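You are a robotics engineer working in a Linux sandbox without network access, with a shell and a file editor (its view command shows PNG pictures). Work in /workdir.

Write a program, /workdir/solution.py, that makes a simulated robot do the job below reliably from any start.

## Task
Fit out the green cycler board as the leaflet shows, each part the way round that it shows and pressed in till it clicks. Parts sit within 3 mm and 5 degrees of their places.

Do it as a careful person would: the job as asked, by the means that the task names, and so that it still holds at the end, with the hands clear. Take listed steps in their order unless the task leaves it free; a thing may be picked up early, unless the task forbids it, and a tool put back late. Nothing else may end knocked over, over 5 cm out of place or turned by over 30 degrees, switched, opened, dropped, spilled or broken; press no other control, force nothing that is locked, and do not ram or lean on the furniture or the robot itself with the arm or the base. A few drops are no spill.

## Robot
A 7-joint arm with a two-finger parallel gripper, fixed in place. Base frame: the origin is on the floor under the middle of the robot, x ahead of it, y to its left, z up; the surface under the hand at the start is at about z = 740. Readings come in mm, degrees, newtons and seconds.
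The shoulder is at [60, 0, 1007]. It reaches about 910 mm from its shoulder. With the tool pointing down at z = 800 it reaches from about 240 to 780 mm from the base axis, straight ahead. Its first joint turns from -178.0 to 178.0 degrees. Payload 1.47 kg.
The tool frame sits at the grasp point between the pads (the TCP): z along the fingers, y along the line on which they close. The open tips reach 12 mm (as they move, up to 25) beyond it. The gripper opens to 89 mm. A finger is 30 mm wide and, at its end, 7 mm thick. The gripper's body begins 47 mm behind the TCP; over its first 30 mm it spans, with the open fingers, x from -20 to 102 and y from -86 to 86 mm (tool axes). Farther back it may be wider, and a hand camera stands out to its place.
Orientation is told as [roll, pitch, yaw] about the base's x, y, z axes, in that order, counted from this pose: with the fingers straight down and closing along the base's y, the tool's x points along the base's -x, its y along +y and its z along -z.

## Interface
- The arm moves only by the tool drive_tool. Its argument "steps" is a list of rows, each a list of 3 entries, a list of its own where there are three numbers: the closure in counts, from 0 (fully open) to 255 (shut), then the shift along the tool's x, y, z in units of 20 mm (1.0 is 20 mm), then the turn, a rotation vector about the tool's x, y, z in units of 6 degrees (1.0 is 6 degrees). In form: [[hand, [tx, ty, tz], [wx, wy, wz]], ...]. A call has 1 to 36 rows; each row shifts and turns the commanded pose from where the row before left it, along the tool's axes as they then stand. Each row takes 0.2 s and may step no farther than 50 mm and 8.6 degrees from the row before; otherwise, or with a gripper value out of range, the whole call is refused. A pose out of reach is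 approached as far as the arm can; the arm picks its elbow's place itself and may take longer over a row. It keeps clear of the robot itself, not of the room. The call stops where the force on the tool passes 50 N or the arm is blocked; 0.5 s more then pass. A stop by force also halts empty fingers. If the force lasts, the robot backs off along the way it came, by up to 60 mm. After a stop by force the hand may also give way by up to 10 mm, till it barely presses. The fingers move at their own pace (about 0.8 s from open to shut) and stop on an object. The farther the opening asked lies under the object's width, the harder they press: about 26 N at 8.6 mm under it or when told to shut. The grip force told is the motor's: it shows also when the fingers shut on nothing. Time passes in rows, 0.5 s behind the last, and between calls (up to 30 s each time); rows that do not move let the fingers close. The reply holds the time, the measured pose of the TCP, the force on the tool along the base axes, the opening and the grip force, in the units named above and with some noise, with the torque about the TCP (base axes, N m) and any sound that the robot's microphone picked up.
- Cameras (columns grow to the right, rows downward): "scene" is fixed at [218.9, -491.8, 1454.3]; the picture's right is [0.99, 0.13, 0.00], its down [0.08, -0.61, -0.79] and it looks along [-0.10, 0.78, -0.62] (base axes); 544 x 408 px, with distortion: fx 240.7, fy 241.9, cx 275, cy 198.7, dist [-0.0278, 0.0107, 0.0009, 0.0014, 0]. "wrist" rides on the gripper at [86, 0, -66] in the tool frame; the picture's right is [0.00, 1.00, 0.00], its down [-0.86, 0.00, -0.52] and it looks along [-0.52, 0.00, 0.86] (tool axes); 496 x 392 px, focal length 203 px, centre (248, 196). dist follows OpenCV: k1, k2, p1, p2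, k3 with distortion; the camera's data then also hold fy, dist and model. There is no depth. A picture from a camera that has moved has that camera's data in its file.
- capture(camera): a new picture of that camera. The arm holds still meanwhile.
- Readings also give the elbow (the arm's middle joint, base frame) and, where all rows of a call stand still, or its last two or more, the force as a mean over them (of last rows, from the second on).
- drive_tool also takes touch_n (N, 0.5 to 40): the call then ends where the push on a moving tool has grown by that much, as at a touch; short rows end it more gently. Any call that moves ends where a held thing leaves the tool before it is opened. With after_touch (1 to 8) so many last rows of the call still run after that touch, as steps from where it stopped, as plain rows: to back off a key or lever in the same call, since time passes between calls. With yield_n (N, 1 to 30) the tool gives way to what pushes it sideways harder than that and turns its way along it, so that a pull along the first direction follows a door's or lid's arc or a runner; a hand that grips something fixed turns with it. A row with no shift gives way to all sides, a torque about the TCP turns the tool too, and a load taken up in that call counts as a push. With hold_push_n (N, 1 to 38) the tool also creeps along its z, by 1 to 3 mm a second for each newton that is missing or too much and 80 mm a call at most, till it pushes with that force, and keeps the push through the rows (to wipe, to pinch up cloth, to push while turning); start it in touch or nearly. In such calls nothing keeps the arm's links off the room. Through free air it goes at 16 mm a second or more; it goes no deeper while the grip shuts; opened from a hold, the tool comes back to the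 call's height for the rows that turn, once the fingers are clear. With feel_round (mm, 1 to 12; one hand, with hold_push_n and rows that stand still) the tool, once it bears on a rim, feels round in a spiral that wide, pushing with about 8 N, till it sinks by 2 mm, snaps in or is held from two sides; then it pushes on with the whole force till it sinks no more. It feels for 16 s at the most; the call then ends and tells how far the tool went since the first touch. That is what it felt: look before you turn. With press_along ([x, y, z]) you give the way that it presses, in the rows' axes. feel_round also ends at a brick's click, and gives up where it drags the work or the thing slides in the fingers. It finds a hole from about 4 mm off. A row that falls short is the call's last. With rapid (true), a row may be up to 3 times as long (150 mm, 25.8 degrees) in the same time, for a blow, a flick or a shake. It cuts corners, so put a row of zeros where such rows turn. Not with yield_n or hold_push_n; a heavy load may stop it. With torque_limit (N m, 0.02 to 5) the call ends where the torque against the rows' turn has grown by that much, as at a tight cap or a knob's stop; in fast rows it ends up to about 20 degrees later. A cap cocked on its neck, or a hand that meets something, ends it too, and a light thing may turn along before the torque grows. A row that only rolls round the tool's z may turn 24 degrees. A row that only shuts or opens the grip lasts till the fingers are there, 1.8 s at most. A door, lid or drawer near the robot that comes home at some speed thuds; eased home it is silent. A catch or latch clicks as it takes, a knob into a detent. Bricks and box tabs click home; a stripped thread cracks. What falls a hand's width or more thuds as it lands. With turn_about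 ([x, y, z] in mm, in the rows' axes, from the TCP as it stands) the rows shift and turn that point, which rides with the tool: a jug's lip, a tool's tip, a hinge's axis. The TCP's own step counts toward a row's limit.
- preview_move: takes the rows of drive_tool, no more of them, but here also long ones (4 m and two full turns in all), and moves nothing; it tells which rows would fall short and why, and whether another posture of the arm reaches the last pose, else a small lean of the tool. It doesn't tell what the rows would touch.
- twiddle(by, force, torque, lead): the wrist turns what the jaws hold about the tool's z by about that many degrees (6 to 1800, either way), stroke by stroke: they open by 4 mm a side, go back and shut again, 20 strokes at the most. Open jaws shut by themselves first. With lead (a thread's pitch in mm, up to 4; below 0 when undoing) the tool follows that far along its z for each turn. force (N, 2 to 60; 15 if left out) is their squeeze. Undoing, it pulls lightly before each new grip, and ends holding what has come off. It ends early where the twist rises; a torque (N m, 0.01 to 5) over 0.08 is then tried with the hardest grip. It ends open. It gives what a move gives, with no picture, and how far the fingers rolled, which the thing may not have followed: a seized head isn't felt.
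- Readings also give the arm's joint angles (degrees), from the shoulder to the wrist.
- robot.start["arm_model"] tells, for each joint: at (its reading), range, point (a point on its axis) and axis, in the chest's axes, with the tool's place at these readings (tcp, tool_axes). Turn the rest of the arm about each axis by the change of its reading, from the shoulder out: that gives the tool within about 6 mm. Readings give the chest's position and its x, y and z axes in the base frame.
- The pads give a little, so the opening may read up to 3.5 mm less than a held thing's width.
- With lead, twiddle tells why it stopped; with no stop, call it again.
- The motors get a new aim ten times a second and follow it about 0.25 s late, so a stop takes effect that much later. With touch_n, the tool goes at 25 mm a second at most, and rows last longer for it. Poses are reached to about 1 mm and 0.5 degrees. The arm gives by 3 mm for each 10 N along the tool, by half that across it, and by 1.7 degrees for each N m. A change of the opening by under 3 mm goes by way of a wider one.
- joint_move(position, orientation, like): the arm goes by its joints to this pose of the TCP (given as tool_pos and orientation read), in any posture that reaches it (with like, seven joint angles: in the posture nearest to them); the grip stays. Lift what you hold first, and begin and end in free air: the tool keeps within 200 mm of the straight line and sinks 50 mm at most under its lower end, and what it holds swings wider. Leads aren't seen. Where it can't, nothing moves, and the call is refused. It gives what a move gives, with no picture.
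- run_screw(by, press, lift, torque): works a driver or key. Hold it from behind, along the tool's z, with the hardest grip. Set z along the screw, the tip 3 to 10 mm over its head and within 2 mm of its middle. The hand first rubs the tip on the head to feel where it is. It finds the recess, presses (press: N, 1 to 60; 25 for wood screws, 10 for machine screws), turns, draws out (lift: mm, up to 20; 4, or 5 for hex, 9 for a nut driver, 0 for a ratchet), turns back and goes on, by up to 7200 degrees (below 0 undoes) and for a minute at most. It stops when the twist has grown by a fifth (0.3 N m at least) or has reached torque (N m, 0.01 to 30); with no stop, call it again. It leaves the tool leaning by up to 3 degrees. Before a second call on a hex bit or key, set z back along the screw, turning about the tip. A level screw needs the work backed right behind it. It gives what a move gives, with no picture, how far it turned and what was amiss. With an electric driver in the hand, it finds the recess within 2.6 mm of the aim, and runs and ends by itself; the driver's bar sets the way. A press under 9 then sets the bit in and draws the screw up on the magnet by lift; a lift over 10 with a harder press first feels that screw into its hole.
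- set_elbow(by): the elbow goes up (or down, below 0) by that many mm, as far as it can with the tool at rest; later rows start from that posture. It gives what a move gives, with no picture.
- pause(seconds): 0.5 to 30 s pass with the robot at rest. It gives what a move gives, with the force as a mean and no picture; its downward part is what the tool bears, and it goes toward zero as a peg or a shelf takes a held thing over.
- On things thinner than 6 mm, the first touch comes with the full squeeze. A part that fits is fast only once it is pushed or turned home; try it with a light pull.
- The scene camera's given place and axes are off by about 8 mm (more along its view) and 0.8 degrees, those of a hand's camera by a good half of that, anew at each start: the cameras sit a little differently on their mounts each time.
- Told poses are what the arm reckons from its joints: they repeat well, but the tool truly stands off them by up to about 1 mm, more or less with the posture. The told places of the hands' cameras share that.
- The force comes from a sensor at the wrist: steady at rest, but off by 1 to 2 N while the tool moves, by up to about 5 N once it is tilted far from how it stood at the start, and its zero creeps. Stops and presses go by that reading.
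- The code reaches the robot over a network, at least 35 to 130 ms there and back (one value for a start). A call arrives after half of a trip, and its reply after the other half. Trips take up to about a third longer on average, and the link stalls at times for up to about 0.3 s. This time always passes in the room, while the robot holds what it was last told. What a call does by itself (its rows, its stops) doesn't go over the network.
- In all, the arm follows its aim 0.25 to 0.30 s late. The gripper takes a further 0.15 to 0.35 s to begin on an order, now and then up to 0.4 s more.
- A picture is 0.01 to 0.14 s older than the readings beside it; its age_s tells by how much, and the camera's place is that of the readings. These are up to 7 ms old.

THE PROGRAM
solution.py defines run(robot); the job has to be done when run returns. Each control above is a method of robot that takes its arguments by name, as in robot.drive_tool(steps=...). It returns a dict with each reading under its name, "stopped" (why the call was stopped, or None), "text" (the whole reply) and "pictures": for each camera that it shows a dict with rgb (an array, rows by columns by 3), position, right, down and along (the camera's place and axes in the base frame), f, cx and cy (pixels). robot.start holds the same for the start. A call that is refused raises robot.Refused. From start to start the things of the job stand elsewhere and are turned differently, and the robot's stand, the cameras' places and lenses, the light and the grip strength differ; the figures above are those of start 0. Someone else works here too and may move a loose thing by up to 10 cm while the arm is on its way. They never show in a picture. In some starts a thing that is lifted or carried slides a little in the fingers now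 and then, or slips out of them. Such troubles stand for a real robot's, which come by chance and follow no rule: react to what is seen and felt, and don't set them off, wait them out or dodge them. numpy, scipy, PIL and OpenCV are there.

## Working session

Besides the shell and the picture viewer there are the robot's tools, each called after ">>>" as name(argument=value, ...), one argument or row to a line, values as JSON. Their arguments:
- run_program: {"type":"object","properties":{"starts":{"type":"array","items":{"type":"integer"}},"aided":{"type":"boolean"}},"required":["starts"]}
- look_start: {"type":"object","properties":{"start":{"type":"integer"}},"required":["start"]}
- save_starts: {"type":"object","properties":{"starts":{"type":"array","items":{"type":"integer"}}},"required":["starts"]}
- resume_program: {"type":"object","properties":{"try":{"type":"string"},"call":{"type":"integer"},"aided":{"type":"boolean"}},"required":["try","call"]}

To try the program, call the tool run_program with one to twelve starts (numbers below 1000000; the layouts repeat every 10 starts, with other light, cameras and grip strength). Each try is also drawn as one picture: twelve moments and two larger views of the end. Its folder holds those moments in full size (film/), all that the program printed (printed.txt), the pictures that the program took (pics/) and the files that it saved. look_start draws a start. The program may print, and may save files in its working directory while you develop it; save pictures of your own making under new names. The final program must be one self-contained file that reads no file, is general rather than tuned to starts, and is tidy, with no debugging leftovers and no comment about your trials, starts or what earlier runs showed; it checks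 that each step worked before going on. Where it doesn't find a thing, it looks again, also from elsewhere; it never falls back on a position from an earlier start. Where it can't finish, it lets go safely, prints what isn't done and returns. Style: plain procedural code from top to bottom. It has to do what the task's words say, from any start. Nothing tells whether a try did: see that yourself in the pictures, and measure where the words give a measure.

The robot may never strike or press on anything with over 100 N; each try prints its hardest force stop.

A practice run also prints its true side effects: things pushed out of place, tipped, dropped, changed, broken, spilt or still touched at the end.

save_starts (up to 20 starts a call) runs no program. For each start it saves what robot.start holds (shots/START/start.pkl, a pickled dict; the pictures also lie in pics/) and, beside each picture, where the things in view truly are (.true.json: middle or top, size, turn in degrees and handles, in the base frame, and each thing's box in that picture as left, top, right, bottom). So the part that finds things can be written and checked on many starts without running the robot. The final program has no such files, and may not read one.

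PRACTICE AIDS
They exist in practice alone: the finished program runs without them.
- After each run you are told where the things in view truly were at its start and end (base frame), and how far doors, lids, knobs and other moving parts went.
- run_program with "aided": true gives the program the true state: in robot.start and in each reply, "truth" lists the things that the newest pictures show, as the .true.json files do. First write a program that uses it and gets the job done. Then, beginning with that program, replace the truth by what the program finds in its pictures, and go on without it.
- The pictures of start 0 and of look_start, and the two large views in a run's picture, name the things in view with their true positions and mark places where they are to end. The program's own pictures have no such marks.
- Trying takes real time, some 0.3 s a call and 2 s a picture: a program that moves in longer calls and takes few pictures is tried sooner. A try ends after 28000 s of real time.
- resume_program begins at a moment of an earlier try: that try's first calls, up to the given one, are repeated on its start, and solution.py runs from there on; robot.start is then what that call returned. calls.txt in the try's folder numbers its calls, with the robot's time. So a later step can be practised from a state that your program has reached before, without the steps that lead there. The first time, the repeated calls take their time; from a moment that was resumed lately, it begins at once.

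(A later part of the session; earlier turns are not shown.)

View /tmp/a.png

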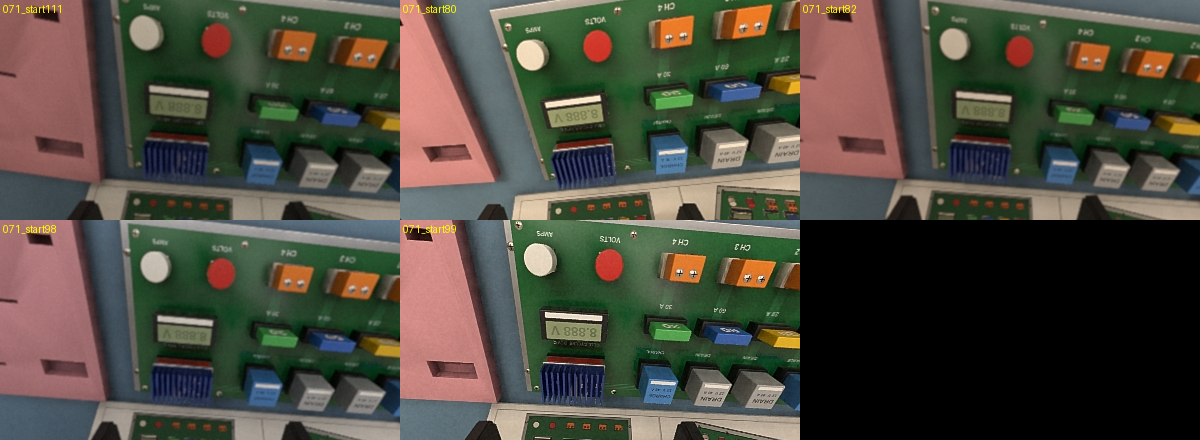

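```bash
cd /workdir && wc -l src/*.py && cat src/k_job.py
```

```text
   166 src/a_shapes.py
   123 src/b_edges.py
    29 src/c_hand.py
   107 src/d_board.py
    89 src/d_parts.py
   153 src/e_arm.py
   124 src/f_colours.py
   285 src/g_find.py
   218 src/h_room.py
   210 src/i_look.py
   250 src/j_grips.py
   482 src/k_job.py
  2236 total


# ---------------------------------------------------------------- the job

PUSH, MOST_JOLTS = 22, 8


def is_loose(part):
    return any(other is part for other in S.loose)


def holds(plan):
    return plan.width - 4.5 < S.opening < plan.width + 2.5


def back_off(opening):
    """Lets go and draws the fingers out."""
    S.held, start = None, S.tool
    set_opening(opening)
    move(start, raised(start, 42), stride=12)


def lower():
    """Lowers what the hand holds until it rests on something."""
    move(shift(0, 0, S.board[2, 3] - S.tool[2, 3]) @ S.tool, stride=5, touch_n=4)


def ease(idle):
    """Gives way to the force on the tool until little of it is left."""
    for _ in range(3):
        force = S.force - idle
        if np.linalg.norm(force) > 4:
            move(shift(0.12 * (force + S.tool[:3, 2] * (force @ S.tool[:3, 2]))) @ S.tool, stride=2)


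def overhang(part):
    """The shift that takes a part out from under the board's edge, where it may lie with a corner."""
    points, half = apply(inv(S.board) @ part.pose, part.shape.rim), BOARD.pieces[0].half[:2]
    axis = np.argmax(np.abs(points.mean(0)[:2]) - half)
    inside = half + 1.5 - np.abs(points[points[:, 2] < 14.5, :2])
    return S.board[:3, axis] * np.sign(points[:, axis].mean()) * min(inside[inside.min(1) > 0, axis].max(initial=0), 9)


def still_there(part, plan):
    """Takes a last look at a part from over it. Whether it lies as it did, as far as that view can tell."""
    before, view = part.pose, stage(photograph())
    review(view)
    if not is_loose(part):
        return False
    if not track(part, view) and borne_out(part, view) != 0:
        part.sure, part.views = 0.6, [view]
        S.failures.append(plan.pick)
        return False
    if not part.shape.round and len(part.views) > 2 and not getattr(part, "checked", False):
        tracked, part.checked = part.pose, True
        refit(part, part.views)
        part.pose = tracked if same_pose(part.shape, tracked, part.pose, 2.5, 8) else part.pose
    return same_pose(part.shape, before, part.pose, 2, 5)


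def allow_for_skew(part, plan, goal):
    """Tells from the opening how far a part that was taken askew has turned in between the fingers."""
    square = goal @ inv(plan.grip)
    poses = nudged(square, np.linspace(0, 1, 13)[:, None] * offset(square, part.pose))
    spans = np.ptp(apply(poses, part.shape.corners) @ goal[:3, 1], axis=1)
    best = np.abs(spans - S.opening).argmin()
    plan.grip, plan.width = inv(poses[best]) @ goal, spans[best]


def burdened(idle):
    """Whether more hangs on the hand than a part."""
    return idle.force[2] - S.force[2] > 2.2 or np.linalg.norm(S.torque - idle.torque) > 0.2


def comes_free(part, plan, idle):
    """Lifts a gripped part. Whether it is clear of what it lay on. One that sticks in its holder is left to draw out under the holder's weight."""
    start, out, patience = S.tool, shift(overhang(part)), 80
    for goals in ([out @ raised(start, 1), out @ raised(start, 16)], [out @ raised(start, 28)]):
        if drive(rows_through(goals, 4) + still(4))["stopped"]:
            return False
        if burdened(idle) or out[:3, 3].any() or np.linalg.norm(S.torque - idle.torque) > 0.12: note("lifted", out[:3, 3].round(1), S.opening, (S.force - idle.force).round(1), "%.2f" % np.linalg.norm(S.torque - idle.torque))  #DEV
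        while patience and holds(plan) and burdened(idle) and idle.force[2] - S.force[2] < 11:
            take_reading(S.robot.pause(seconds=5))
            patience -= 1
            if patience % 10 == 9: note("hang", S.force.round(1), S.opening)  #DEV
        if burdened(idle) or not holds(plan):
            return False
    return True


def holder_of(part):
    """The holder in whose foam a part has its pins, or None."""
    for holder in S.holders:
        T = inv(holder) @ part.pose
        sunk = (np.abs(apply(T, part.shape.corners)) < HOLDER_EDGE - 4).all(1)
        if sunk.any() and T[2, 2] > 0.98 and not part.shape.round:
            return holder
    return None


def wedged(part):
    """Whether a part has its pins in a holder without sitting squarely on it. A hard grip would only jam it further."""
    if holder_of(part) is None:
        return False
    T = inv(holder_of(part)) @ part.pose
    return np.abs(T[:2, 0]).min() > 0.05 or (np.abs(apply(T, part.shape.corners)) > HOLDER_EDGE + 4)[:, :2].any()


def rattle(plan):
    """Works a part loose between slack fingers, which nudge it upward from either side in turn."""
    note("rattle")  #DEV
    S.shaken = True
    set_opening(plan.width + 2.5)
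    drive([[S.closure, [0, side, down], [0, 0, 0]] for side, down in ((0.2, -0.3), (-0.2, 0.3), (-0.2, -0.3), (0.2, 0.3)) * 27])


def handiest(part, tools, opening, prices):
    """The best of these poses of the hand at a part, for the arm and for the things round it; None if none will do."""
    costs = prices + crowding(room_for(placed(S.loose, part)), shift(0, 0, 2) @ tools, opening)
    costs = within_reach(tools, np.arange(len(tools)), costs)
    return tools[np.argmin(costs)] if np.isfinite(costs.min()) else None


def pry(part, holder):
    """Pushes a part that sticks in a holder lengthwise toward the holder's middle with one finger, while the other pins the holder down."""
    T, length = inv(holder) @ part.pose, 2 * part.shape.body.half[0]
    between = T[:2, 3] - 8 * np.sign(T[:2, 0] @ T[:2, 3]) * T[:2, 0]
    over = holder @ shift(*between, HOLDER_EDGE[2] + 2) @ turn("z", np.degrees(np.arctan2(T[1, 0], T[0, 0])))
    tools = np.array([over @ turn("z", a) @ pose(FINGERS_DOWN) @ turn("y", lean) @ shift(0, 0, -fingertip(length + 20))
                      for a in (-90, 90) for lean in (-12, -6, 0, 6, 12)])
    goal = handiest(part, tools, length + 20, tilt_of(tools) / 20)
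    aim_opening(length + 20)
    note("pry", None if goal is None else spot(goal))  #DEV
    if goal is not None and travel(shift(0, 0, part.shape.height + 12) @ goal):
        move(shift(0, 0, -6) @ goal, stride=2, touch_n=4)
        if alike(S.tool, goal, 4):
            for gap, rows in ((20, 8), (10, 20), (4, 20)):
                aim_opening(length + gap)
                drive(still(rows), hold_push_n=15)
                note("pinch", gap, S.opening, spot(S.tool, goal), S.force.round(1))  #DEV
        aim_opening(length + 20)
        move(shift(0, 0, 5) @ S.tool)
        back_off(length + 20)
    part.sure, part.views, S.shaken = 0.6, [], True


def grasp(part, plan, goal, idle):
    """Shuts the fingers on a part and lifts it. Whether it is in the hand."""
    set_opening(0)
    if abs(S.opening - plan.width) > 1: note("shut", S.opening, plan.width, S.force.round(1))  #DEV
    if S.opening > plan.width + 1.5 and not plan.seated and not part.shape.round:
        allow_for_skew(part, plan, goal)
    if not holds(plan):
        return False
    S.held, plan.grip, start = part, plan.grip @ inv(goal) @ S.tool, S.tool
    S.load = inv(plan.grip)
    if comes_free(part, plan, idle):
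        return True
    if holds(plan):
        move(raised(start, 1.5), stride=4)
    return False


def pick_up(part, plan):
    """Takes a part as planned. Whether it is in the hand."""
    before, tips = part.pose, apply(plan.pick, finger_points(plan.openings[0], 99))
    height = max(apply(before, part.shape.corners)[:, 2].max() + 12 - tips[:, 2].min(), 20)
    aim_opening(plan.openings[0])
    if not travel(raised(plan.pick, height)):
        S.failures.append(plan.pick)
        return False
    if not still_there(part, plan):
        return False
    goal = shift(middle_of(part) - apply(before, part.shape.body.mid)) @ plan.pick if part.shape.round else part.pose @ inv(before) @ plan.pick
    move(raised(goal, height - 8))
    settle(raised(goal, height - 8), 0.5)
    drive(still(3))
    idle = SimpleNamespace(force=S.force, torque=S.torque)
    move(goal, stride=5, touch_n=6)
    if not alike(S.tool, goal, 1.5): note("down", show6(goal, S.tool), S.force.round(1))  #DEV
    if alike(S.tool, goal, 2.5) and part.tries < 3 and wedged(part):
        rattle(plan)
    elif alike(S.tool, goal, 2.5) and grasp(part, plan, goal, idle):
        return True
    else:
        S.failures.append(plan.pick)
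    back_off(plan.openings[0])
    part.sure, part.views = 0.6, []
    return False


def hover_over(part, plan, height):
    """Brings the held part over its place and sees how it sits in the hand. Gives the view, or None if the part is not there."""
    if not travel(shift(0, 0, height) @ plan.target @ plan.grip) or not holds(plan):
        return None
    view = stage(photograph())
    plan.grips = fit_in_hand(part, view, plan.grip)
    plan.grip = plan.grips[0]
    return view


def set_down_at(part, plan):
    """Sets the held part down at a rest, and looks how it lies."""
    taken = plan.grip
    if hover_over(part, plan, 22) is None:
        return False
    goal = plan.target @ plan.grip if angle_between(taken, plan.grip) < 15 else plan.target @ taken
    goal = shift(UP * (apply(plan.target, part.shape.corners)[:, 2].min() - apply(goal @ inv(plan.grip), part.shape.corners)[:, 2].min())) @ goal
    move(shift(0, 0, 7) @ goal, stride=10)
    move(shift(0, 0, -4) @ goal, stride=2, touch_n=3)
    note("set down", show6(goal, S.tool)[:3], S.force.round(1))  #DEV
    part.pose = set_down(part.shape, (S.tool @ inv(plan.grip))[None])[0]
    back_off(plan.openings[1])
    part.views, part.checked = [], True
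    part.sure, part.lead = (1, 1) if track(part, stage(photograph())) else (0.6, 0)
    return True


def put_away(part, plan):
    """Sets down a held part that cannot go where it was to go, to be looked at anew."""
    part.pose, shape, others = S.tool @ inv(plan.grip), part.shape, [other for other in S.loose if other is not part]
    faces, grip = steady_faces(shape), plan.grip @ shift(0, 0, -1.5)
    costs = awkwardness(np.array([resting_on(shape, face, S.board[:3, 3]) @ grip for face in faces]), np.full(len(faces), plan.width))
    for face in faces[np.argsort(costs)[:np.isfinite(costs).sum()]]:
        rest = choose_rest(room_for(placed(others)), part, others, face, *[(grip, plan.width)] * 2) if holds(plan) else None
        if rest is not None:
            plan.target, plan.openings = rest[0] @ inv(grip), (0, rest[1])
            if set_down_at(part, plan):
                part.lead = 0
                return
    if holds(plan):
        over = aloft(pose(S.tool[:3, :3], min(S.rests, key=lambda rest: np.linalg.norm(rest - S.board[:3, 3]), default=on_board(0, -130))))
        if not travel(over):
            pass_through([aloft(S.tool), over])
        lower()
    part.pose = S.tool @ inv(plan.grip)
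    back_off(min(plan.width + 12, OPENINGS[-1]))
    lose(part)


def feel_in(part, plan, goal):
    """Lowers the held part to its seat, feeling for the socket, and presses. Whether it clicked in."""
    entry, latched, over = part.shape.entry, S.latched, shift(0, 0, part.shape.entry + 4) @ goal
    move(shift(0, 0, 6) @ over, over, stride=8)
    settle(over)
    idle = S.force
    move(shift(0, 0, -1) @ goal, stride=2, touch_n=4)
    note("touch", spot(S.tool, goal) @ np.kron(np.eye(2), goal[:3, :3].T @ S.board[:3, :3]), S.force.round(1), S.latched - latched)  #DEV
    if S.latched <= latched and (S.tool - goal)[2, 3] > 1.5:
        drive(still(10), hold_push_n=12, feel_round=4, press_along=(-UP @ S.tool[:3, :3]).tolist())
        note("felt", spot(S.tool, goal) @ np.kron(np.eye(2), goal[:3, :3].T @ S.board[:3, :3]), S.force.round(1), S.latched - latched)  #DEV
    if S.latched <= latched and (S.tool - goal)[2, 3] < entry - 1:
        move(shift(0, 0, -9 - (S.tool - goal)[2, 3]) @ S.tool, stride=1, touch_n=PUSH)
        note("pushed", spot(S.tool, goal) @ np.kron(np.eye(2), goal[:3, :3].T @ S.board[:3, :3]), S.force.round(1), S.latched - latched)  #DEV
    ease(idle)
    if S.latched > latched:
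        return True
    move(shift(0, 0, entry + 10 - (S.tool - goal)[2, 3]) @ S.tool, stride=4)
    return False


def press_in(part, plan):
    """Puts the held part into its socket, trying in turn the two grips that its picture allows. Whether it went in."""
    taken, tried, room = plan.grip, [], room_for(placed(S.loose, part))
    for _ in range(2):
        plan.grip = taken
        view = hover_over(part, plan, part.shape.entry + 14)
        if view is None or len(plan.grips) < 2:
            break
        tried.append(min(plan.grips, key=lambda grip: sum(alike(grip, other, 2) for other in tried)))
        goal = board_here(view) @ inv(S.board) @ plan.target @ tried[-1]
        if depths_in(room.fingers, goal[None], finger_points(plan.width, 4))[0, 0] < 2 and feel_in(part, plan, goal):
            return True
    return False


def standing(part, seat):
    """Looks how far a part stands over its seat; None if it is not in that seat the right way round."""
    view, shape = stage(photograph()), part.shape
    part.pose = board_here(view) @ inv(S.board) @ seat
    views = close_views([view], part)
    if not views:
        return None
    Ts = np.array([part.pose @ shift(0, 0, z) @ turn("z", a) for z in np.arange(0, shape.entry + 1, 1.5) for a in (0, 180)])
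    S.held = part
    T = best_of(views, shape, Ts, 1, True)
    fit = judge(views, shape, refine(views, shape, T, [2, 2, 2], (T[0], stiffness((0.3, 0.3, 2), 0.6))))
    S.held = None
    note("standing", spot(fit.pose, part.pose)[[0, 1, 2, 5]], "c%.2f e%.2f" % (fit.colour, fit.edges))  #DEV
    keep_fit(view, fit)  #DEV
    return (fit.pose - part.pose)[2, 3] if fit.sure > 0.55 and same_pose(shape, part.pose, fit.pose, 15, 10) else None


def press_on(part, seat):
    """Presses on a part with the shut fingertips, held across it."""
    top = apply(seat, (0, 0, part.shape.height))
    tools = np.array([shift(top + UP * fingertip(0)) @ pose(S.board[:3, :3]) @ turn("z", a) @ pose(FINGERS_DOWN) for a in range(0, 360, 30)])
    goal = handiest(part, tools, 0, np.abs(tools[:, :3, 0] @ S.board[:3, 0]))
    aim_opening(0)
    if goal is not None and travel(shift(0, 0, part.shape.entry + 8) @ goal):
        drive(still(3))
        move(shift(0, 0, -1) @ goal, stride=3, touch_n=4)
        move(shift(0, 0, -11 - (S.tool - goal)[2, 3]) @ S.tool, stride=1, touch_n=PUSH + 6)
        note("pressed on", spot(S.tool, goal), S.force.round(1), S.latched, len(S.fitted))  #DEV
        move(shift(0, 0, 20) @ S.tool, stride=10)
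        back_off(60)


def make_fast(part, seat, latched):
    """Makes sure, by eye and by ear, that a part which stands in its socket is home: more must be latched than before."""
    height = standing(part, seat)
    for _ in range(2):
        if height is not None and (S.latched <= latched or height > 2.5):
            press_on(part, seat)
            height = standing(part, seat)
    if height is None or height > 2.5:
        part.sure, part.views = 0.6, []
        return False
    S.loose, S.jolts, part.pose = [other for other in S.loose if other is not part], 0, seat
    S.fitted.append(part)
    lay_ground()
    return True


def carry_out(part, plan, seat):
    """Makes one planned move. Whether the part is fitted after it."""
    grips = S.grips[part.shape.name]
    plan.width, plan.grip = grips.widths[plan.number], grips.tools[plan.number]
    plan.target = plan.place @ inv(plan.grip)
    note("plan", part.shape.name, "%.1f" % plan.cost, "seat" if plan.seated else "rest", spot(part.pose), "tilt", tilt_of(plan.pick).round(), tilt_of(plan.place).round(), np.round(plan.openings, 1), "carry %.1f press %.1f" % (grips.carry[plan.number], grips.press[plan.number]))  #DEV
    if not pick_up(part, plan):
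        return False
    latched = S.latched
    if plan.seated and press_in(part, plan):
        back_off(plan.openings[1])
        return make_fast(part, seat, latched)
    if plan.seated or not set_down_at(part, plan):
        S.failures += [plan.place] if holds(plan) else []
        put_away(part, plan)
    return False


def lift_out(part):
    """Pinches a part that offers none of the plain grips, and sets it down in the open."""
    plan = plan_pinch(part, [other for other in S.loose if other is not part])
    note("pinch", part.shape.name, spot(part.pose), None if plan is None else "%.1f w%.0f tilt %.0f" % (plan.cost, plan.width, tilt_of(plan.pick)))  #DEV
    if plan is None:
        part.sure = min(part.sure, 0.7)
    elif pick_up(part, plan):
        put_away(part, plan)


def in_the_way(part, seat):
    """The loose parts that lie on the board near a seat."""
    return [other for other in S.loose if other is not part and (np.abs(apply(inv(S.board), middle_of(other))[:2]) < BOARD.pieces[0].half[:2] + 5).all()
            and np.linalg.norm((middle_of(other) - seat[:3, 3])[:2]) < 110 and other.tries < 4]


def advance(part, seat):
    """Makes the next move with a part: toward this seat, or with no seat, out of the way. Whether the part is fitted after it."""
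    part.tries += 1
    if not examine(part):
        return False
    if seat is not None and part.tries < 7 and np.linalg.norm((part.pose - seat)[:2, 3]) < 2 and same_pose(part.shape, part.pose, seat, 14, 8):
        latched = S.latched
        press_on(part, seat)
        return make_fast(part, seat, latched - 1)
    if part.tries in (4, 6, 8, 10) and holder_of(part) is not None:
        pry(part, holder_of(part))
        return False
    home = S.board @ shift(next(at for kind, at in STEPS if kind is part.shape)) if seat is None else seat
    plan = plan_move(part, home, [other for other in S.loose if other is not part], seat is None)
    if plan is None:
        lift_out(part)
    return plan is not None and carry_out(part, plan, seat)


def lies_on(holder, point):
    return (np.abs(apply(inv(holder), point)) < HOLDER_EDGE)[:2].all()


def free_wedged():
    """Takes each part that is wedged in a holder off it, after the parts that could be shaken off that holder, and sets them down elsewhere."""
    for part, holder in [(part, holder_of(part)) for part in S.loose if wedged(part)]:
        S.rests = [rest for rest in S.rests if not lies_on(holder, rest)]
        for mover, most in [(other, 3) for other in S.loose if holder_of(other) is None] + [(part, 9)]:
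            while is_loose(mover) and lies_on(holder, middle_of(mover)) and mover.tries < most and S.jolts < MOST_JOLTS / 2:
                advance(mover, None)


def fit_part(shape, seat):
    """Brings a part of this kind to its seat. Whether it is fitted."""
    S.failures = []
    for _ in range(20):
        if S.traces or not any(part.shape is shape for part in S.loose):
            look_again(shape)
        choice = [part for part in S.loose if part.shape is shape]
        if not choice or min(part.tries for part in choice) > 12 or S.jolts >= MOST_JOLTS:
            return False
        part = min(choice, key=lambda part: (np.linalg.norm(middle_of(part) - seat[:3, 3]) > 40, part.tries // 3, -part.pose[2, 2]))
        blocking = in_the_way(part, seat)
        if advance(blocking[0], None) if blocking else advance(part, seat):
            return True
    return False


def is_taken(at):
    return any(np.linalg.norm(part.pose[:3, 3] - on_board(*at)) < 5 for part in S.fitted)


def is_fitted(shape):
    return any(part.shape is shape for part in S.fitted)


def check_board():
    """While fewer parts are latched than fitted: strikes off those that are no longer in their seats, and presses on the others."""
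    views = [view for x in (-90, 0, 90) for view in looks_at(on_board(x, 0, 40), [(90, 25)], 180, 120)]
    exposed = [part for part in S.fitted if not (part.shape is CONVERTER and is_fitted(HEAT_SINK))]
    for part in [part for part in exposed if sum(gone(part, view) for view in views) > 1]:
        note("looks gone", part.shape.name)  #DEV
        if S.latched < len(S.fitted):
            lose(part)
    lay_ground()
    for part in exposed[::-1]:
        if S.latched < len(S.fitted) and is_taken(apply(inv(S.board), part.pose[:3, 3])) and S.jolts < MOST_JOLTS:
            press_on(part, part.pose)
    note("checked", len(S.fitted), S.latched)  #DEV


def take_in_bench(views):
    """Finds the holders, the parts and the free places on the bench, from these views of the board and a survey."""
    S.loose, S.traces, S.mistakes, S.shaken = [], [], [], False
    furnish(S.board, [])
    views = [stage(view) for view in views] + survey(0)
    furnish(S.board, find_holders(views))
    views = [stage(view) for view in views]
    take_stock(views, BENCH, 0.55)
    S.clutter = map_clutter(views)
    S.rests = find_rests(views)
    lay_ground()
    note("stock", len(S.loose), len(S.rests), show6(np.eye(4), S.mount), [spot(T) for T in S.holders])  #DEV


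def fit_out():
    """Goes through the leaflet's steps, and once more through those that are left. After a holder has been shaken, it surveys the bench anew."""
    for _ in range(2):
        for part in S.loose:
            part.tries = 0
        for shape, at in STEPS:
            if not is_taken(at) and (shape is not HEAT_SINK or is_fitted(CONVERTER)) and S.jolts < MOST_JOLTS:
                if S.shaken:
                    take_in_bench(looks_at(on_board(0, 0, 22), [(0, 25), (180, 25), (90, 10)], 200, 110))
                note("==== step", [a for _, a in STEPS].index(at), shape.name)  #DEV
                fit_part(shape, S.board @ shift(at))
        check_board()
        if len(S.fitted) == len(STEPS):
            return


def run(robot):
    vars(S).update(robot=robot, arm=read_arm(robot.start), bias=np.zeros(3), pictures=0, closure=0, latched=0, jolts=0, mount=np.eye(4), tint=np.zeros(3),
                   held=None, loose=[], fitted=[], mistakes=[], traces=[], failures=[], grips={}, clutter=np.zeros(MAP_SIZE, np.float32))
    take_reading(robot.start)
    try:
        views = find_board(robot.start)
        if views is None:
            print("Not done: the board was not found, so no part is fitted.")
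            return
        take_in_bench(views)
        free_wedged()
        fit_out()
    except (robot.Refused, ValueError) as trouble:
        import traceback; note(traceback.format_exc())  #DEV
        print(f"Stopped early: {trouble}")
        if S.held:
            lower()
            back_off(min(S.opening + 12, OPENINGS[-1]))
    move(aloft(S.tool))
    for shape, at in STEPS:
        if not is_taken(at):
            print(f"Not done: the {shape.name} at x = {at[0]}, y = {at[1]} mm on the board.")
    finish()  #DEV
```

```bash
cd /workdir && cat src/j_grips.py
```

```text
# ---------------------------------------------------------------- choosing grips

GAPS = ((5.0, 0.0), (2.5, 0.8))
SETTING_DOWN = 3.0
FACES = np.array([turn("x", 0), turn("x", -90), turn("x", 90), turn("y", 90), turn("y", -90), turn("x", 180)])


def grips_of(shape):
    """The ways to hold a part: the tool's pose in the part's frame, the width that it closes on, a number that is shared by grips
    with the same direction, and how poor the hold is for carrying and for pressing."""
    body, rows = shape.body, []
    pins = [b for b in shape.solids[1:] if b.half[0] > 3.5 and b.mid[1] == 0]
    for k in (0,) + (() if shape.round else (1,)) + ((2,) if pins or shape.round else ()):
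        side, up = np.delete(np.eye(3), k, 0)
        width, middle = 2 * body.half[k] + shape.pins * (k == 2), body.mid - UP * shape.pins / 2 * (k == 2)
        barrel = shape.round and k == 0
        along, high = np.meshgrid(spread(3 if barrel else body.half @ side, 1), spread(body.half @ up, 1))
        face = along.reshape(-1, 1) * side + high.reshape(-1, 1) * up
        face = face[np.hypot(face[:, 0], face[:, 1]) < body.half[0]] if shape.round else face
        for angle, hand in itertools.product(range(0, 360, 10), (1, -1)):
            z, y = np.sin(np.radians(angle)) * side - np.cos(np.radians(angle)) * up, hand * np.eye(3)[k]
            R = np.stack([np.cross(y, z), y, z], 1)
            reach = body.half[0] if shape.round and k == 2 else np.abs(z) @ body.half
            for tip, aside in itertools.product(np.arange(3.5 - reach, min(reach + 8, 33 - reach), 1.25), range(-24, 25, 4)):
                under = face[(face @ z < tip - 0.5) & (np.abs(face @ R[:, 0] - aside) < 14.5)]
                firm = np.sqrt(len(under) * (2 if barrel else 1))
                if firm > 4.5 and (k < 2 or not pins or any(b.mid @ z < tip - 1.5 and abs(b.mid @ R[:, 0] - aside) < 13 for b in pins)):
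                    lever = abs(under.mean(0) @ side) * (3 if barrel else 1)
                    carry = (9 / firm) ** 2 + np.linalg.norm(under.mean(0)) / 40 + abs(aside) / 60 + width / 150 + 1.5 * (k == 2)
                    press = carry + (12 / firm) ** 2 + (lever / (0.3 * firm)) ** 2 if k < 2 else np.inf
                    rows.append((pose(R, middle + R @ (aside, 0, tip - fingertip(width))), width, 1000 * k + 2 * angle + hand + 1, carry, press))
    return SimpleNamespace(**dict(zip(("tools", "widths", "ways", "carry", "press"), map(np.array, zip(*rows)))))


def tilt_of(tools):
    return np.degrees(np.arccos((-tools[..., 2, 2]).clip(-1, 1)))


def way_out(tools):
    """The direction in which the fingers leave a part: as near to straight up as they can slide along its faces."""
    return unit(UP - tools[..., :3, 1] * tools[..., 2:3, 1])


def raised(tools, by):
    tools = tools.copy()
    tools[..., :3, 3] += by * way_out(tools)
    return tools


def awkwardness(tools, widths):
    """The least that these poses of the hand cost on open ground: more the more they lean, infinite where they would meet that ground."""
    costs = (tilt_of(tools) / 55) ** 2 + (np.degrees(np.arcsin(np.abs(tools[:, 2, 1]).clip(0, 1))) / 35) ** 2
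    for width in np.unique(widths):
        for points, margin in ((finger_points(width, 99), 0.8), (body_points(width + 10), 5)):
            outer = points[ConvexHull(points).vertices]
            costs[(widths == width) & ((tools[:, 2, :3] @ outer.T).min(1) + tools[:, 2, 3] < S.board[2, 3] + margin)] = np.inf
    return np.where(tilt_of(tools) < 66, costs, np.inf)


def within_reach(tools, ways, costs):
    """The costs, raised by the arm's strain, and infinite for each direction of grip that it cannot take up with something to spare."""
    ways = ways * 100 + (np.linalg.norm(tools[:, :2, 3], axis=1).clip(740, 1100) - 740) // 6
    usable = np.flatnonzero(np.isfinite(costs))
    kinds, first = np.unique(ways[usable], return_index=True)
    if len(kinds) == 0:
        return costs
    far = raised(tools[usable[first]], 30)
    far[:, :2, 3] += 6 * unit(far[:, :2, 3])
    joints, good = postures(far)
    strains = np.where(good & (arm_depths(joints) < -30), strain(joints, far), np.inf)
    return costs + strains[np.searchsorted(kinds, ways).clip(0, len(kinds) - 1)]


def squeeze_in(room, tools, widths, spans):
    """What it costs to bring the fingers to these poses among the things in the room, and how wide they open there.
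    They must clear a span, and close to a width."""
    costs, openings = np.full(len(tools), np.inf), np.zeros(len(tools))
    for width, span in np.unique(np.column_stack([widths, np.maximum(widths, np.ceil(spans - 0.3))]), axis=0):
        some = np.flatnonzero((widths == width) & (np.maximum(widths, np.ceil(spans - 0.3)) == span))
        some = some[depths_in(room.fingers, tools[some], finger_points(span + 3, 16))[:, 0] < 0]
        shut = crowding(room, tools[some], width)
        some, shut = some[np.isfinite(shut)], shut[np.isfinite(shut)]
        for gap, price in GAPS if len(some) and span < 80 else ():
            cost = np.maximum(shut, crowding(room, tools[some], span + 2 * gap)) + price
            askew = np.isfinite(cost) & (np.abs(tools[some, 2, 1]) > 0.08)
            for back in (8, 18, 35) if askew.any() else ():
                cost[askew] = np.maximum(cost[askew], crowding(room, raised(tools[some[askew]], back), span + 2 * gap, 5))
            better = cost < costs[some]
            costs[some[better]], openings[some[better]] = cost[better], span + 2 * gap
    for failed in S.failures:
        costs += 2.5 * ((angle_between(tools, failed) < 17) & (np.linalg.norm((tools - failed)[:, :3, 3], axis=1) < 25))
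    return costs, openings


def cheapest(room, least, widths, *ends):
    """Gives the cost, the number and the openings of the grips that fit in at each end (tool poses and spans), cheapest first."""
    order, pool = np.argsort(least)[:np.isfinite(least).sum()], []
    for first in range(0, len(order), 150):
        some = order[first:first + 150]
        while pool and pool[0][0] <= least[some[0]] + 0.15:
            yield heapq.heappop(pool)
        costs, openings = least[some], np.zeros((len(some), len(ends)))
        for n, (tools, spans) in enumerate(ends):
            alive = np.isfinite(costs)
            cost, openings[alive, n] = squeeze_in(room, tools[some[alive]], widths[some[alive]], spans[some[alive]])
            costs[alive] += cost
        for cost, number, opening in zip(costs, some, openings):
            if np.isfinite(cost):
                heapq.heappush(pool, (cost, number, tuple(opening)))
    yield from sorted(pool)


def options(grips, poses, prices):
    """The grips that are possible on open ground for a part at any of these poses, with the least that each costs."""
    parts = []
    for n, T in enumerate(poses):
        some = np.flatnonzero(np.isfinite(prices) & (grips.tools[:, :3, 2] @ T[2, :3] < -0.4))
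        tools = T @ grips.tools[some]
        least = awkwardness(tools, grips.widths[some]) + prices[some]
        parts.append([column[np.isfinite(least)] for column in (tools, some, grips.ways[some] + 10000 * n, least, np.full(len(some), n))])
    tools, numbers, ways, least, which = map(np.concatenate, zip(*parts))
    return SimpleNamespace(tools=tools, numbers=numbers, least=within_reach(tools, ways, least), which=which, widths=grips.widths[numbers])


def pick_options(part, grips, skews):
    """The grips on a part where it lies. A part that is taken askew is held by two edges, or turns in between the fingers."""
    shape, middle, T = part.shape, shift(middle_of(part)), part.pose
    poses, prices = [middle @ turn("z", skew) @ inv(middle) @ T for skew in skews], [(skew / 13) ** 2 + 0.7 * (skew != 0) for skew in skews]
    if shape.round and abs(T[2, 2]) > 0.9:
        poses, prices = [T @ turn("z", a) for a in range(0, 180, 15)], np.zeros(12)
    elif shape.round:
        poses = [U @ turn("z", np.degrees(np.arctan2(-T[2, 0], T[2, 1]))) for U in poses]
    found = options(grips, poses, 0 * grips.carry)
    found.least += np.array(prices)[found.which]
    across = np.einsum("nj,nkj->nk", found.tools[:, :3, 1], apply(T, shape.corners if not shape.round else shape.rim)[None] - found.tools[:, None, :3, 3])
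    found.spans = 2 * np.abs(across).max(1)
    return found


def steady_faces(shape):
    return FACES[1:3] if shape.name.endswith("fuse") else FACES[[0, 1, 5]] if shape.round else FACES


def resting_on(shape, face, place, yaw=0.0):
    """The pose of a part that lies on one of its faces at a place."""
    T = turn("z", yaw) @ face @ shift(-shape.body.mid)
    return shift(place - UP * apply(T, shape.corners)[:, 2].min()) @ T


def straight_in(room, picks, seats):
    """The best move that takes a part to its seat in one grip."""
    order = np.lexsort((seats.least, seats.numbers))
    first, last = (np.searchsorted(seats.numbers[order], picks.numbers, side) for side in ("left", "right"))
    one = np.concatenate([np.flatnonzero(first + k < last) for k in range(6)])
    two = order[np.concatenate([first[first + k < last] + k for k in range(6)])]
    for cost, n, openings in cheapest(room, picks.least[one] + seats.least[two], picks.widths[one], (picks.tools[one], picks.spans[one]), (seats.tools[two], picks.widths[one])):
        return SimpleNamespace(cost=cost, pick=picks.tools[one[n]], number=picks.numbers[one[n]], openings=openings, place=shift(0, 0, 2) @ seats.tools[two[n]], seated=True)
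    return None


def by_way_of_rest(room, part, others, picks, seats, limit):
    """The best move that sets a part down, in the open, in such a way that it can be taken from there to its seat."""
    shape, grips = part.shape, S.grips[part.shape.name]
    faces = steady_faces(shape)
    lying = [awkwardness(resting_on(shape, face, S.board[:3, 3]) @ grips.tools, grips.widths) for face in faces]
    onward, empty = [], room_for([])
    for flat in lying:
        cost, n, _ = next(cheapest(empty, seats.least + flat[seats.numbers], seats.widths, (seats.tools, seats.widths)), (np.inf, 0, ()))
        onward.append((cost, seats.numbers[n]))
    onward = [min([direct] + [(SETTING_DOWN + (flat + other + grips.carry).min() + further[0], (flat + other + grips.carry).argmin())
                              for other, further in zip(lying, onward)]) for flat, direct in zip(lying, onward)]
    totals = np.array([flat + cost for flat, (cost, _) in zip(lying, onward)])
    least = picks.least + (SETTING_DOWN + grips.carry + totals.min(0))[picks.numbers]
    for cost, n, openings in itertools.islice(cheapest(room, np.where(least < limit, least, np.inf), picks.widths, (picks.tools, picks.spans)), 0, 60, 12):
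        face = totals[:, picks.numbers[n]].argmin()
        rest = choose_rest(room, part, others, faces[face], *((grips.tools[k], grips.widths[k]) for k in (picks.numbers[n], onward[face][1])))
        if rest is not None and cost < limit:
            return SimpleNamespace(cost=cost, pick=picks.tools[n], number=picks.numbers[n], openings=(openings[0], rest[1]), place=rest[0], seated=False)
    return None


def choose_rest(room, part, others, face, *grips):
    """Where to set a part down in the first of two grips so that the second can follow: the tool's pose and its opening."""
    clear = np.linalg.norm(part.shape.body.half) + 12
    places = [place for place in S.rests if all(np.linalg.norm((place - middle_of(other))[:2]) > clear + np.linalg.norm(other.shape.body.half) for other in others)]
    if not places:
        return None
    poses = np.array([resting_on(part.shape, face, place, yaw + 15) for place in places for yaw in range(0, 360, 30)])
    (first, width), (second, next_width) = ((poses @ tool, np.full(len(poses), across)) for tool, across in grips)
    least = (np.linalg.norm(poses[:, :2, 3] - S.board[:2, 3], axis=1) + np.linalg.norm(poses[:, :2, 3] - middle_of(part)[:2], axis=1)) / 1500
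    least = least + np.abs(np.linalg.norm(poses[:, :2, 3], axis=1) - 540) / 400 + squeeze_in(room, second, next_width, next_width)[0]
    for tools in (first, second):
        least = within_reach(tools, np.arange(len(poses)), least)
    for _, n, openings in cheapest(room, least, width, (first, width)):
        return first[n], openings[0]
    return None


def plan_move(part, seat, others, aside=False):
    """The best next move of a part: straight into its seat, or else (or to put it aside) to a rest."""
    shape, room = part.shape, room_for(placed(others))
    if shape.name not in S.grips:
        S.grips[shape.name] = grips_of(shape)
    grips, best = S.grips[shape.name], None
    seats = options(grips, [shift(0, 0, -2) @ seat @ turn("z", a) for a in shape.fits], grips.press)
    seats.least += (tilt_of(seats.tools) / 45) ** 2
    for skews, enough in (((0,), 5.5), ((-24, -12, 12, 24), 0)):
        picks = pick_options(part, grips, skews)
        plan = None if aside or skews[0] else straight_in(room, picks, seats)
        best = plan if best is None or (plan is not None and plan.cost < best.cost) else best
        if best is None or best.cost > SETTING_DOWN + 1.5:
            best = by_way_of_rest(room, part, others, picks, seats, np.inf if best is None else best.cost) or best
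        if best is not None and (best.cost < enough or (not best.seated and squeeze_in(room, best.pick[None], *[grips.widths[[best.number]]] * 2)[0][0] < 1)):
            break
    return best


def pinches(part, R):
    """The ways to get some of a part between pads that are turned like this: rows of the tool's pose, the width and the pose to which the part
    turns between them, the span that they must clear, and how poor the hold is."""
    skin, body, middle = part.shape.skins[1], part.shape.body, middle_of(part)
    on_body = (np.abs(skin[:, :3] - body.mid) < body.half + 0.01).all(1)
    points, normals = apply(part.pose, skin[:, :3]) - middle, skin[:, 3:6] @ part.pose[:3, :3].T
    (x, y, z), facing = (points @ R).T, normals @ R[:, 1] * on_body
    aside, tip = (column.reshape(-1, 1) for column in np.meshgrid(range(-24, 25, 4), z[on_body].min() + np.array([4, 6, 8, 10, 13, 17, 22])))
    under = (np.abs(x - aside) < 14.5) & (z < tip - 0.5)
    firm = np.minimum(under @ (skin[:, 6] * (facing > 0.8)), under @ (skin[:, 6] * (facing < -0.8)))
    swept = (z < tip + 1.5) & ((x - aside > -17) | (R[2, 0] < -0.1)) & ((x - aside < 17) | (R[2, 0] > 0.1))
    normal, skew = normals[facing.argmax()], np.degrees(np.arccos(min(facing.max(), 1)))
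    width, square = np.ptp(points[on_body] @ normal).round(), turn(np.cross(normal, R[:, 1]) + 1e-9, skew) @ shift(-middle) @ part.pose
    for n in np.flatnonzero(firm > 16):
        low, high = y[swept[n]].min(), y[swept[n]].max()
        tool = pose(R, middle + R @ (aside[n, 0], (low + high) / 2, tip[n, 0] - fingertip(width)))
        yield tool, width, shift(middle + R[:, 1] * (low + high) / 2) @ square, high - low, 60 / firm[n] + (skew / 20) ** 2 + abs(aside[n, 0]) / 40


def plan_pinch(part, others):
    """The best way to lift out a part that offers none of the plain grips."""
    turns = [(turn("z", toward) @ turn("y", lean) @ turn("z", roll))[:3, :3] @ FINGERS_DOWN
             for lean in (0, 15, 30, 45) for toward in range(0, 360 if lean else 1, 30) for roll in range(0, 360, 15)]
    rows = [(*row, way) for way, R in enumerate(turns) if abs(R[2, 1]) < 0.55 for row in pinches(part, R)]
    if not rows:
        return None
    tools, widths, squares, spans, prices, ways = map(np.array, zip(*rows))
    least = within_reach(tools, ways, awkwardness(tools, widths) + prices)
    for cost, n, openings in cheapest(room_for(placed(others)), least, widths, (tools, spans - 1)):
        return SimpleNamespace(cost=cost, pick=tools[n], width=widths[n], grip=inv(squares[n]) @ tools[n], openings=openings, seated=False)
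    return None
```

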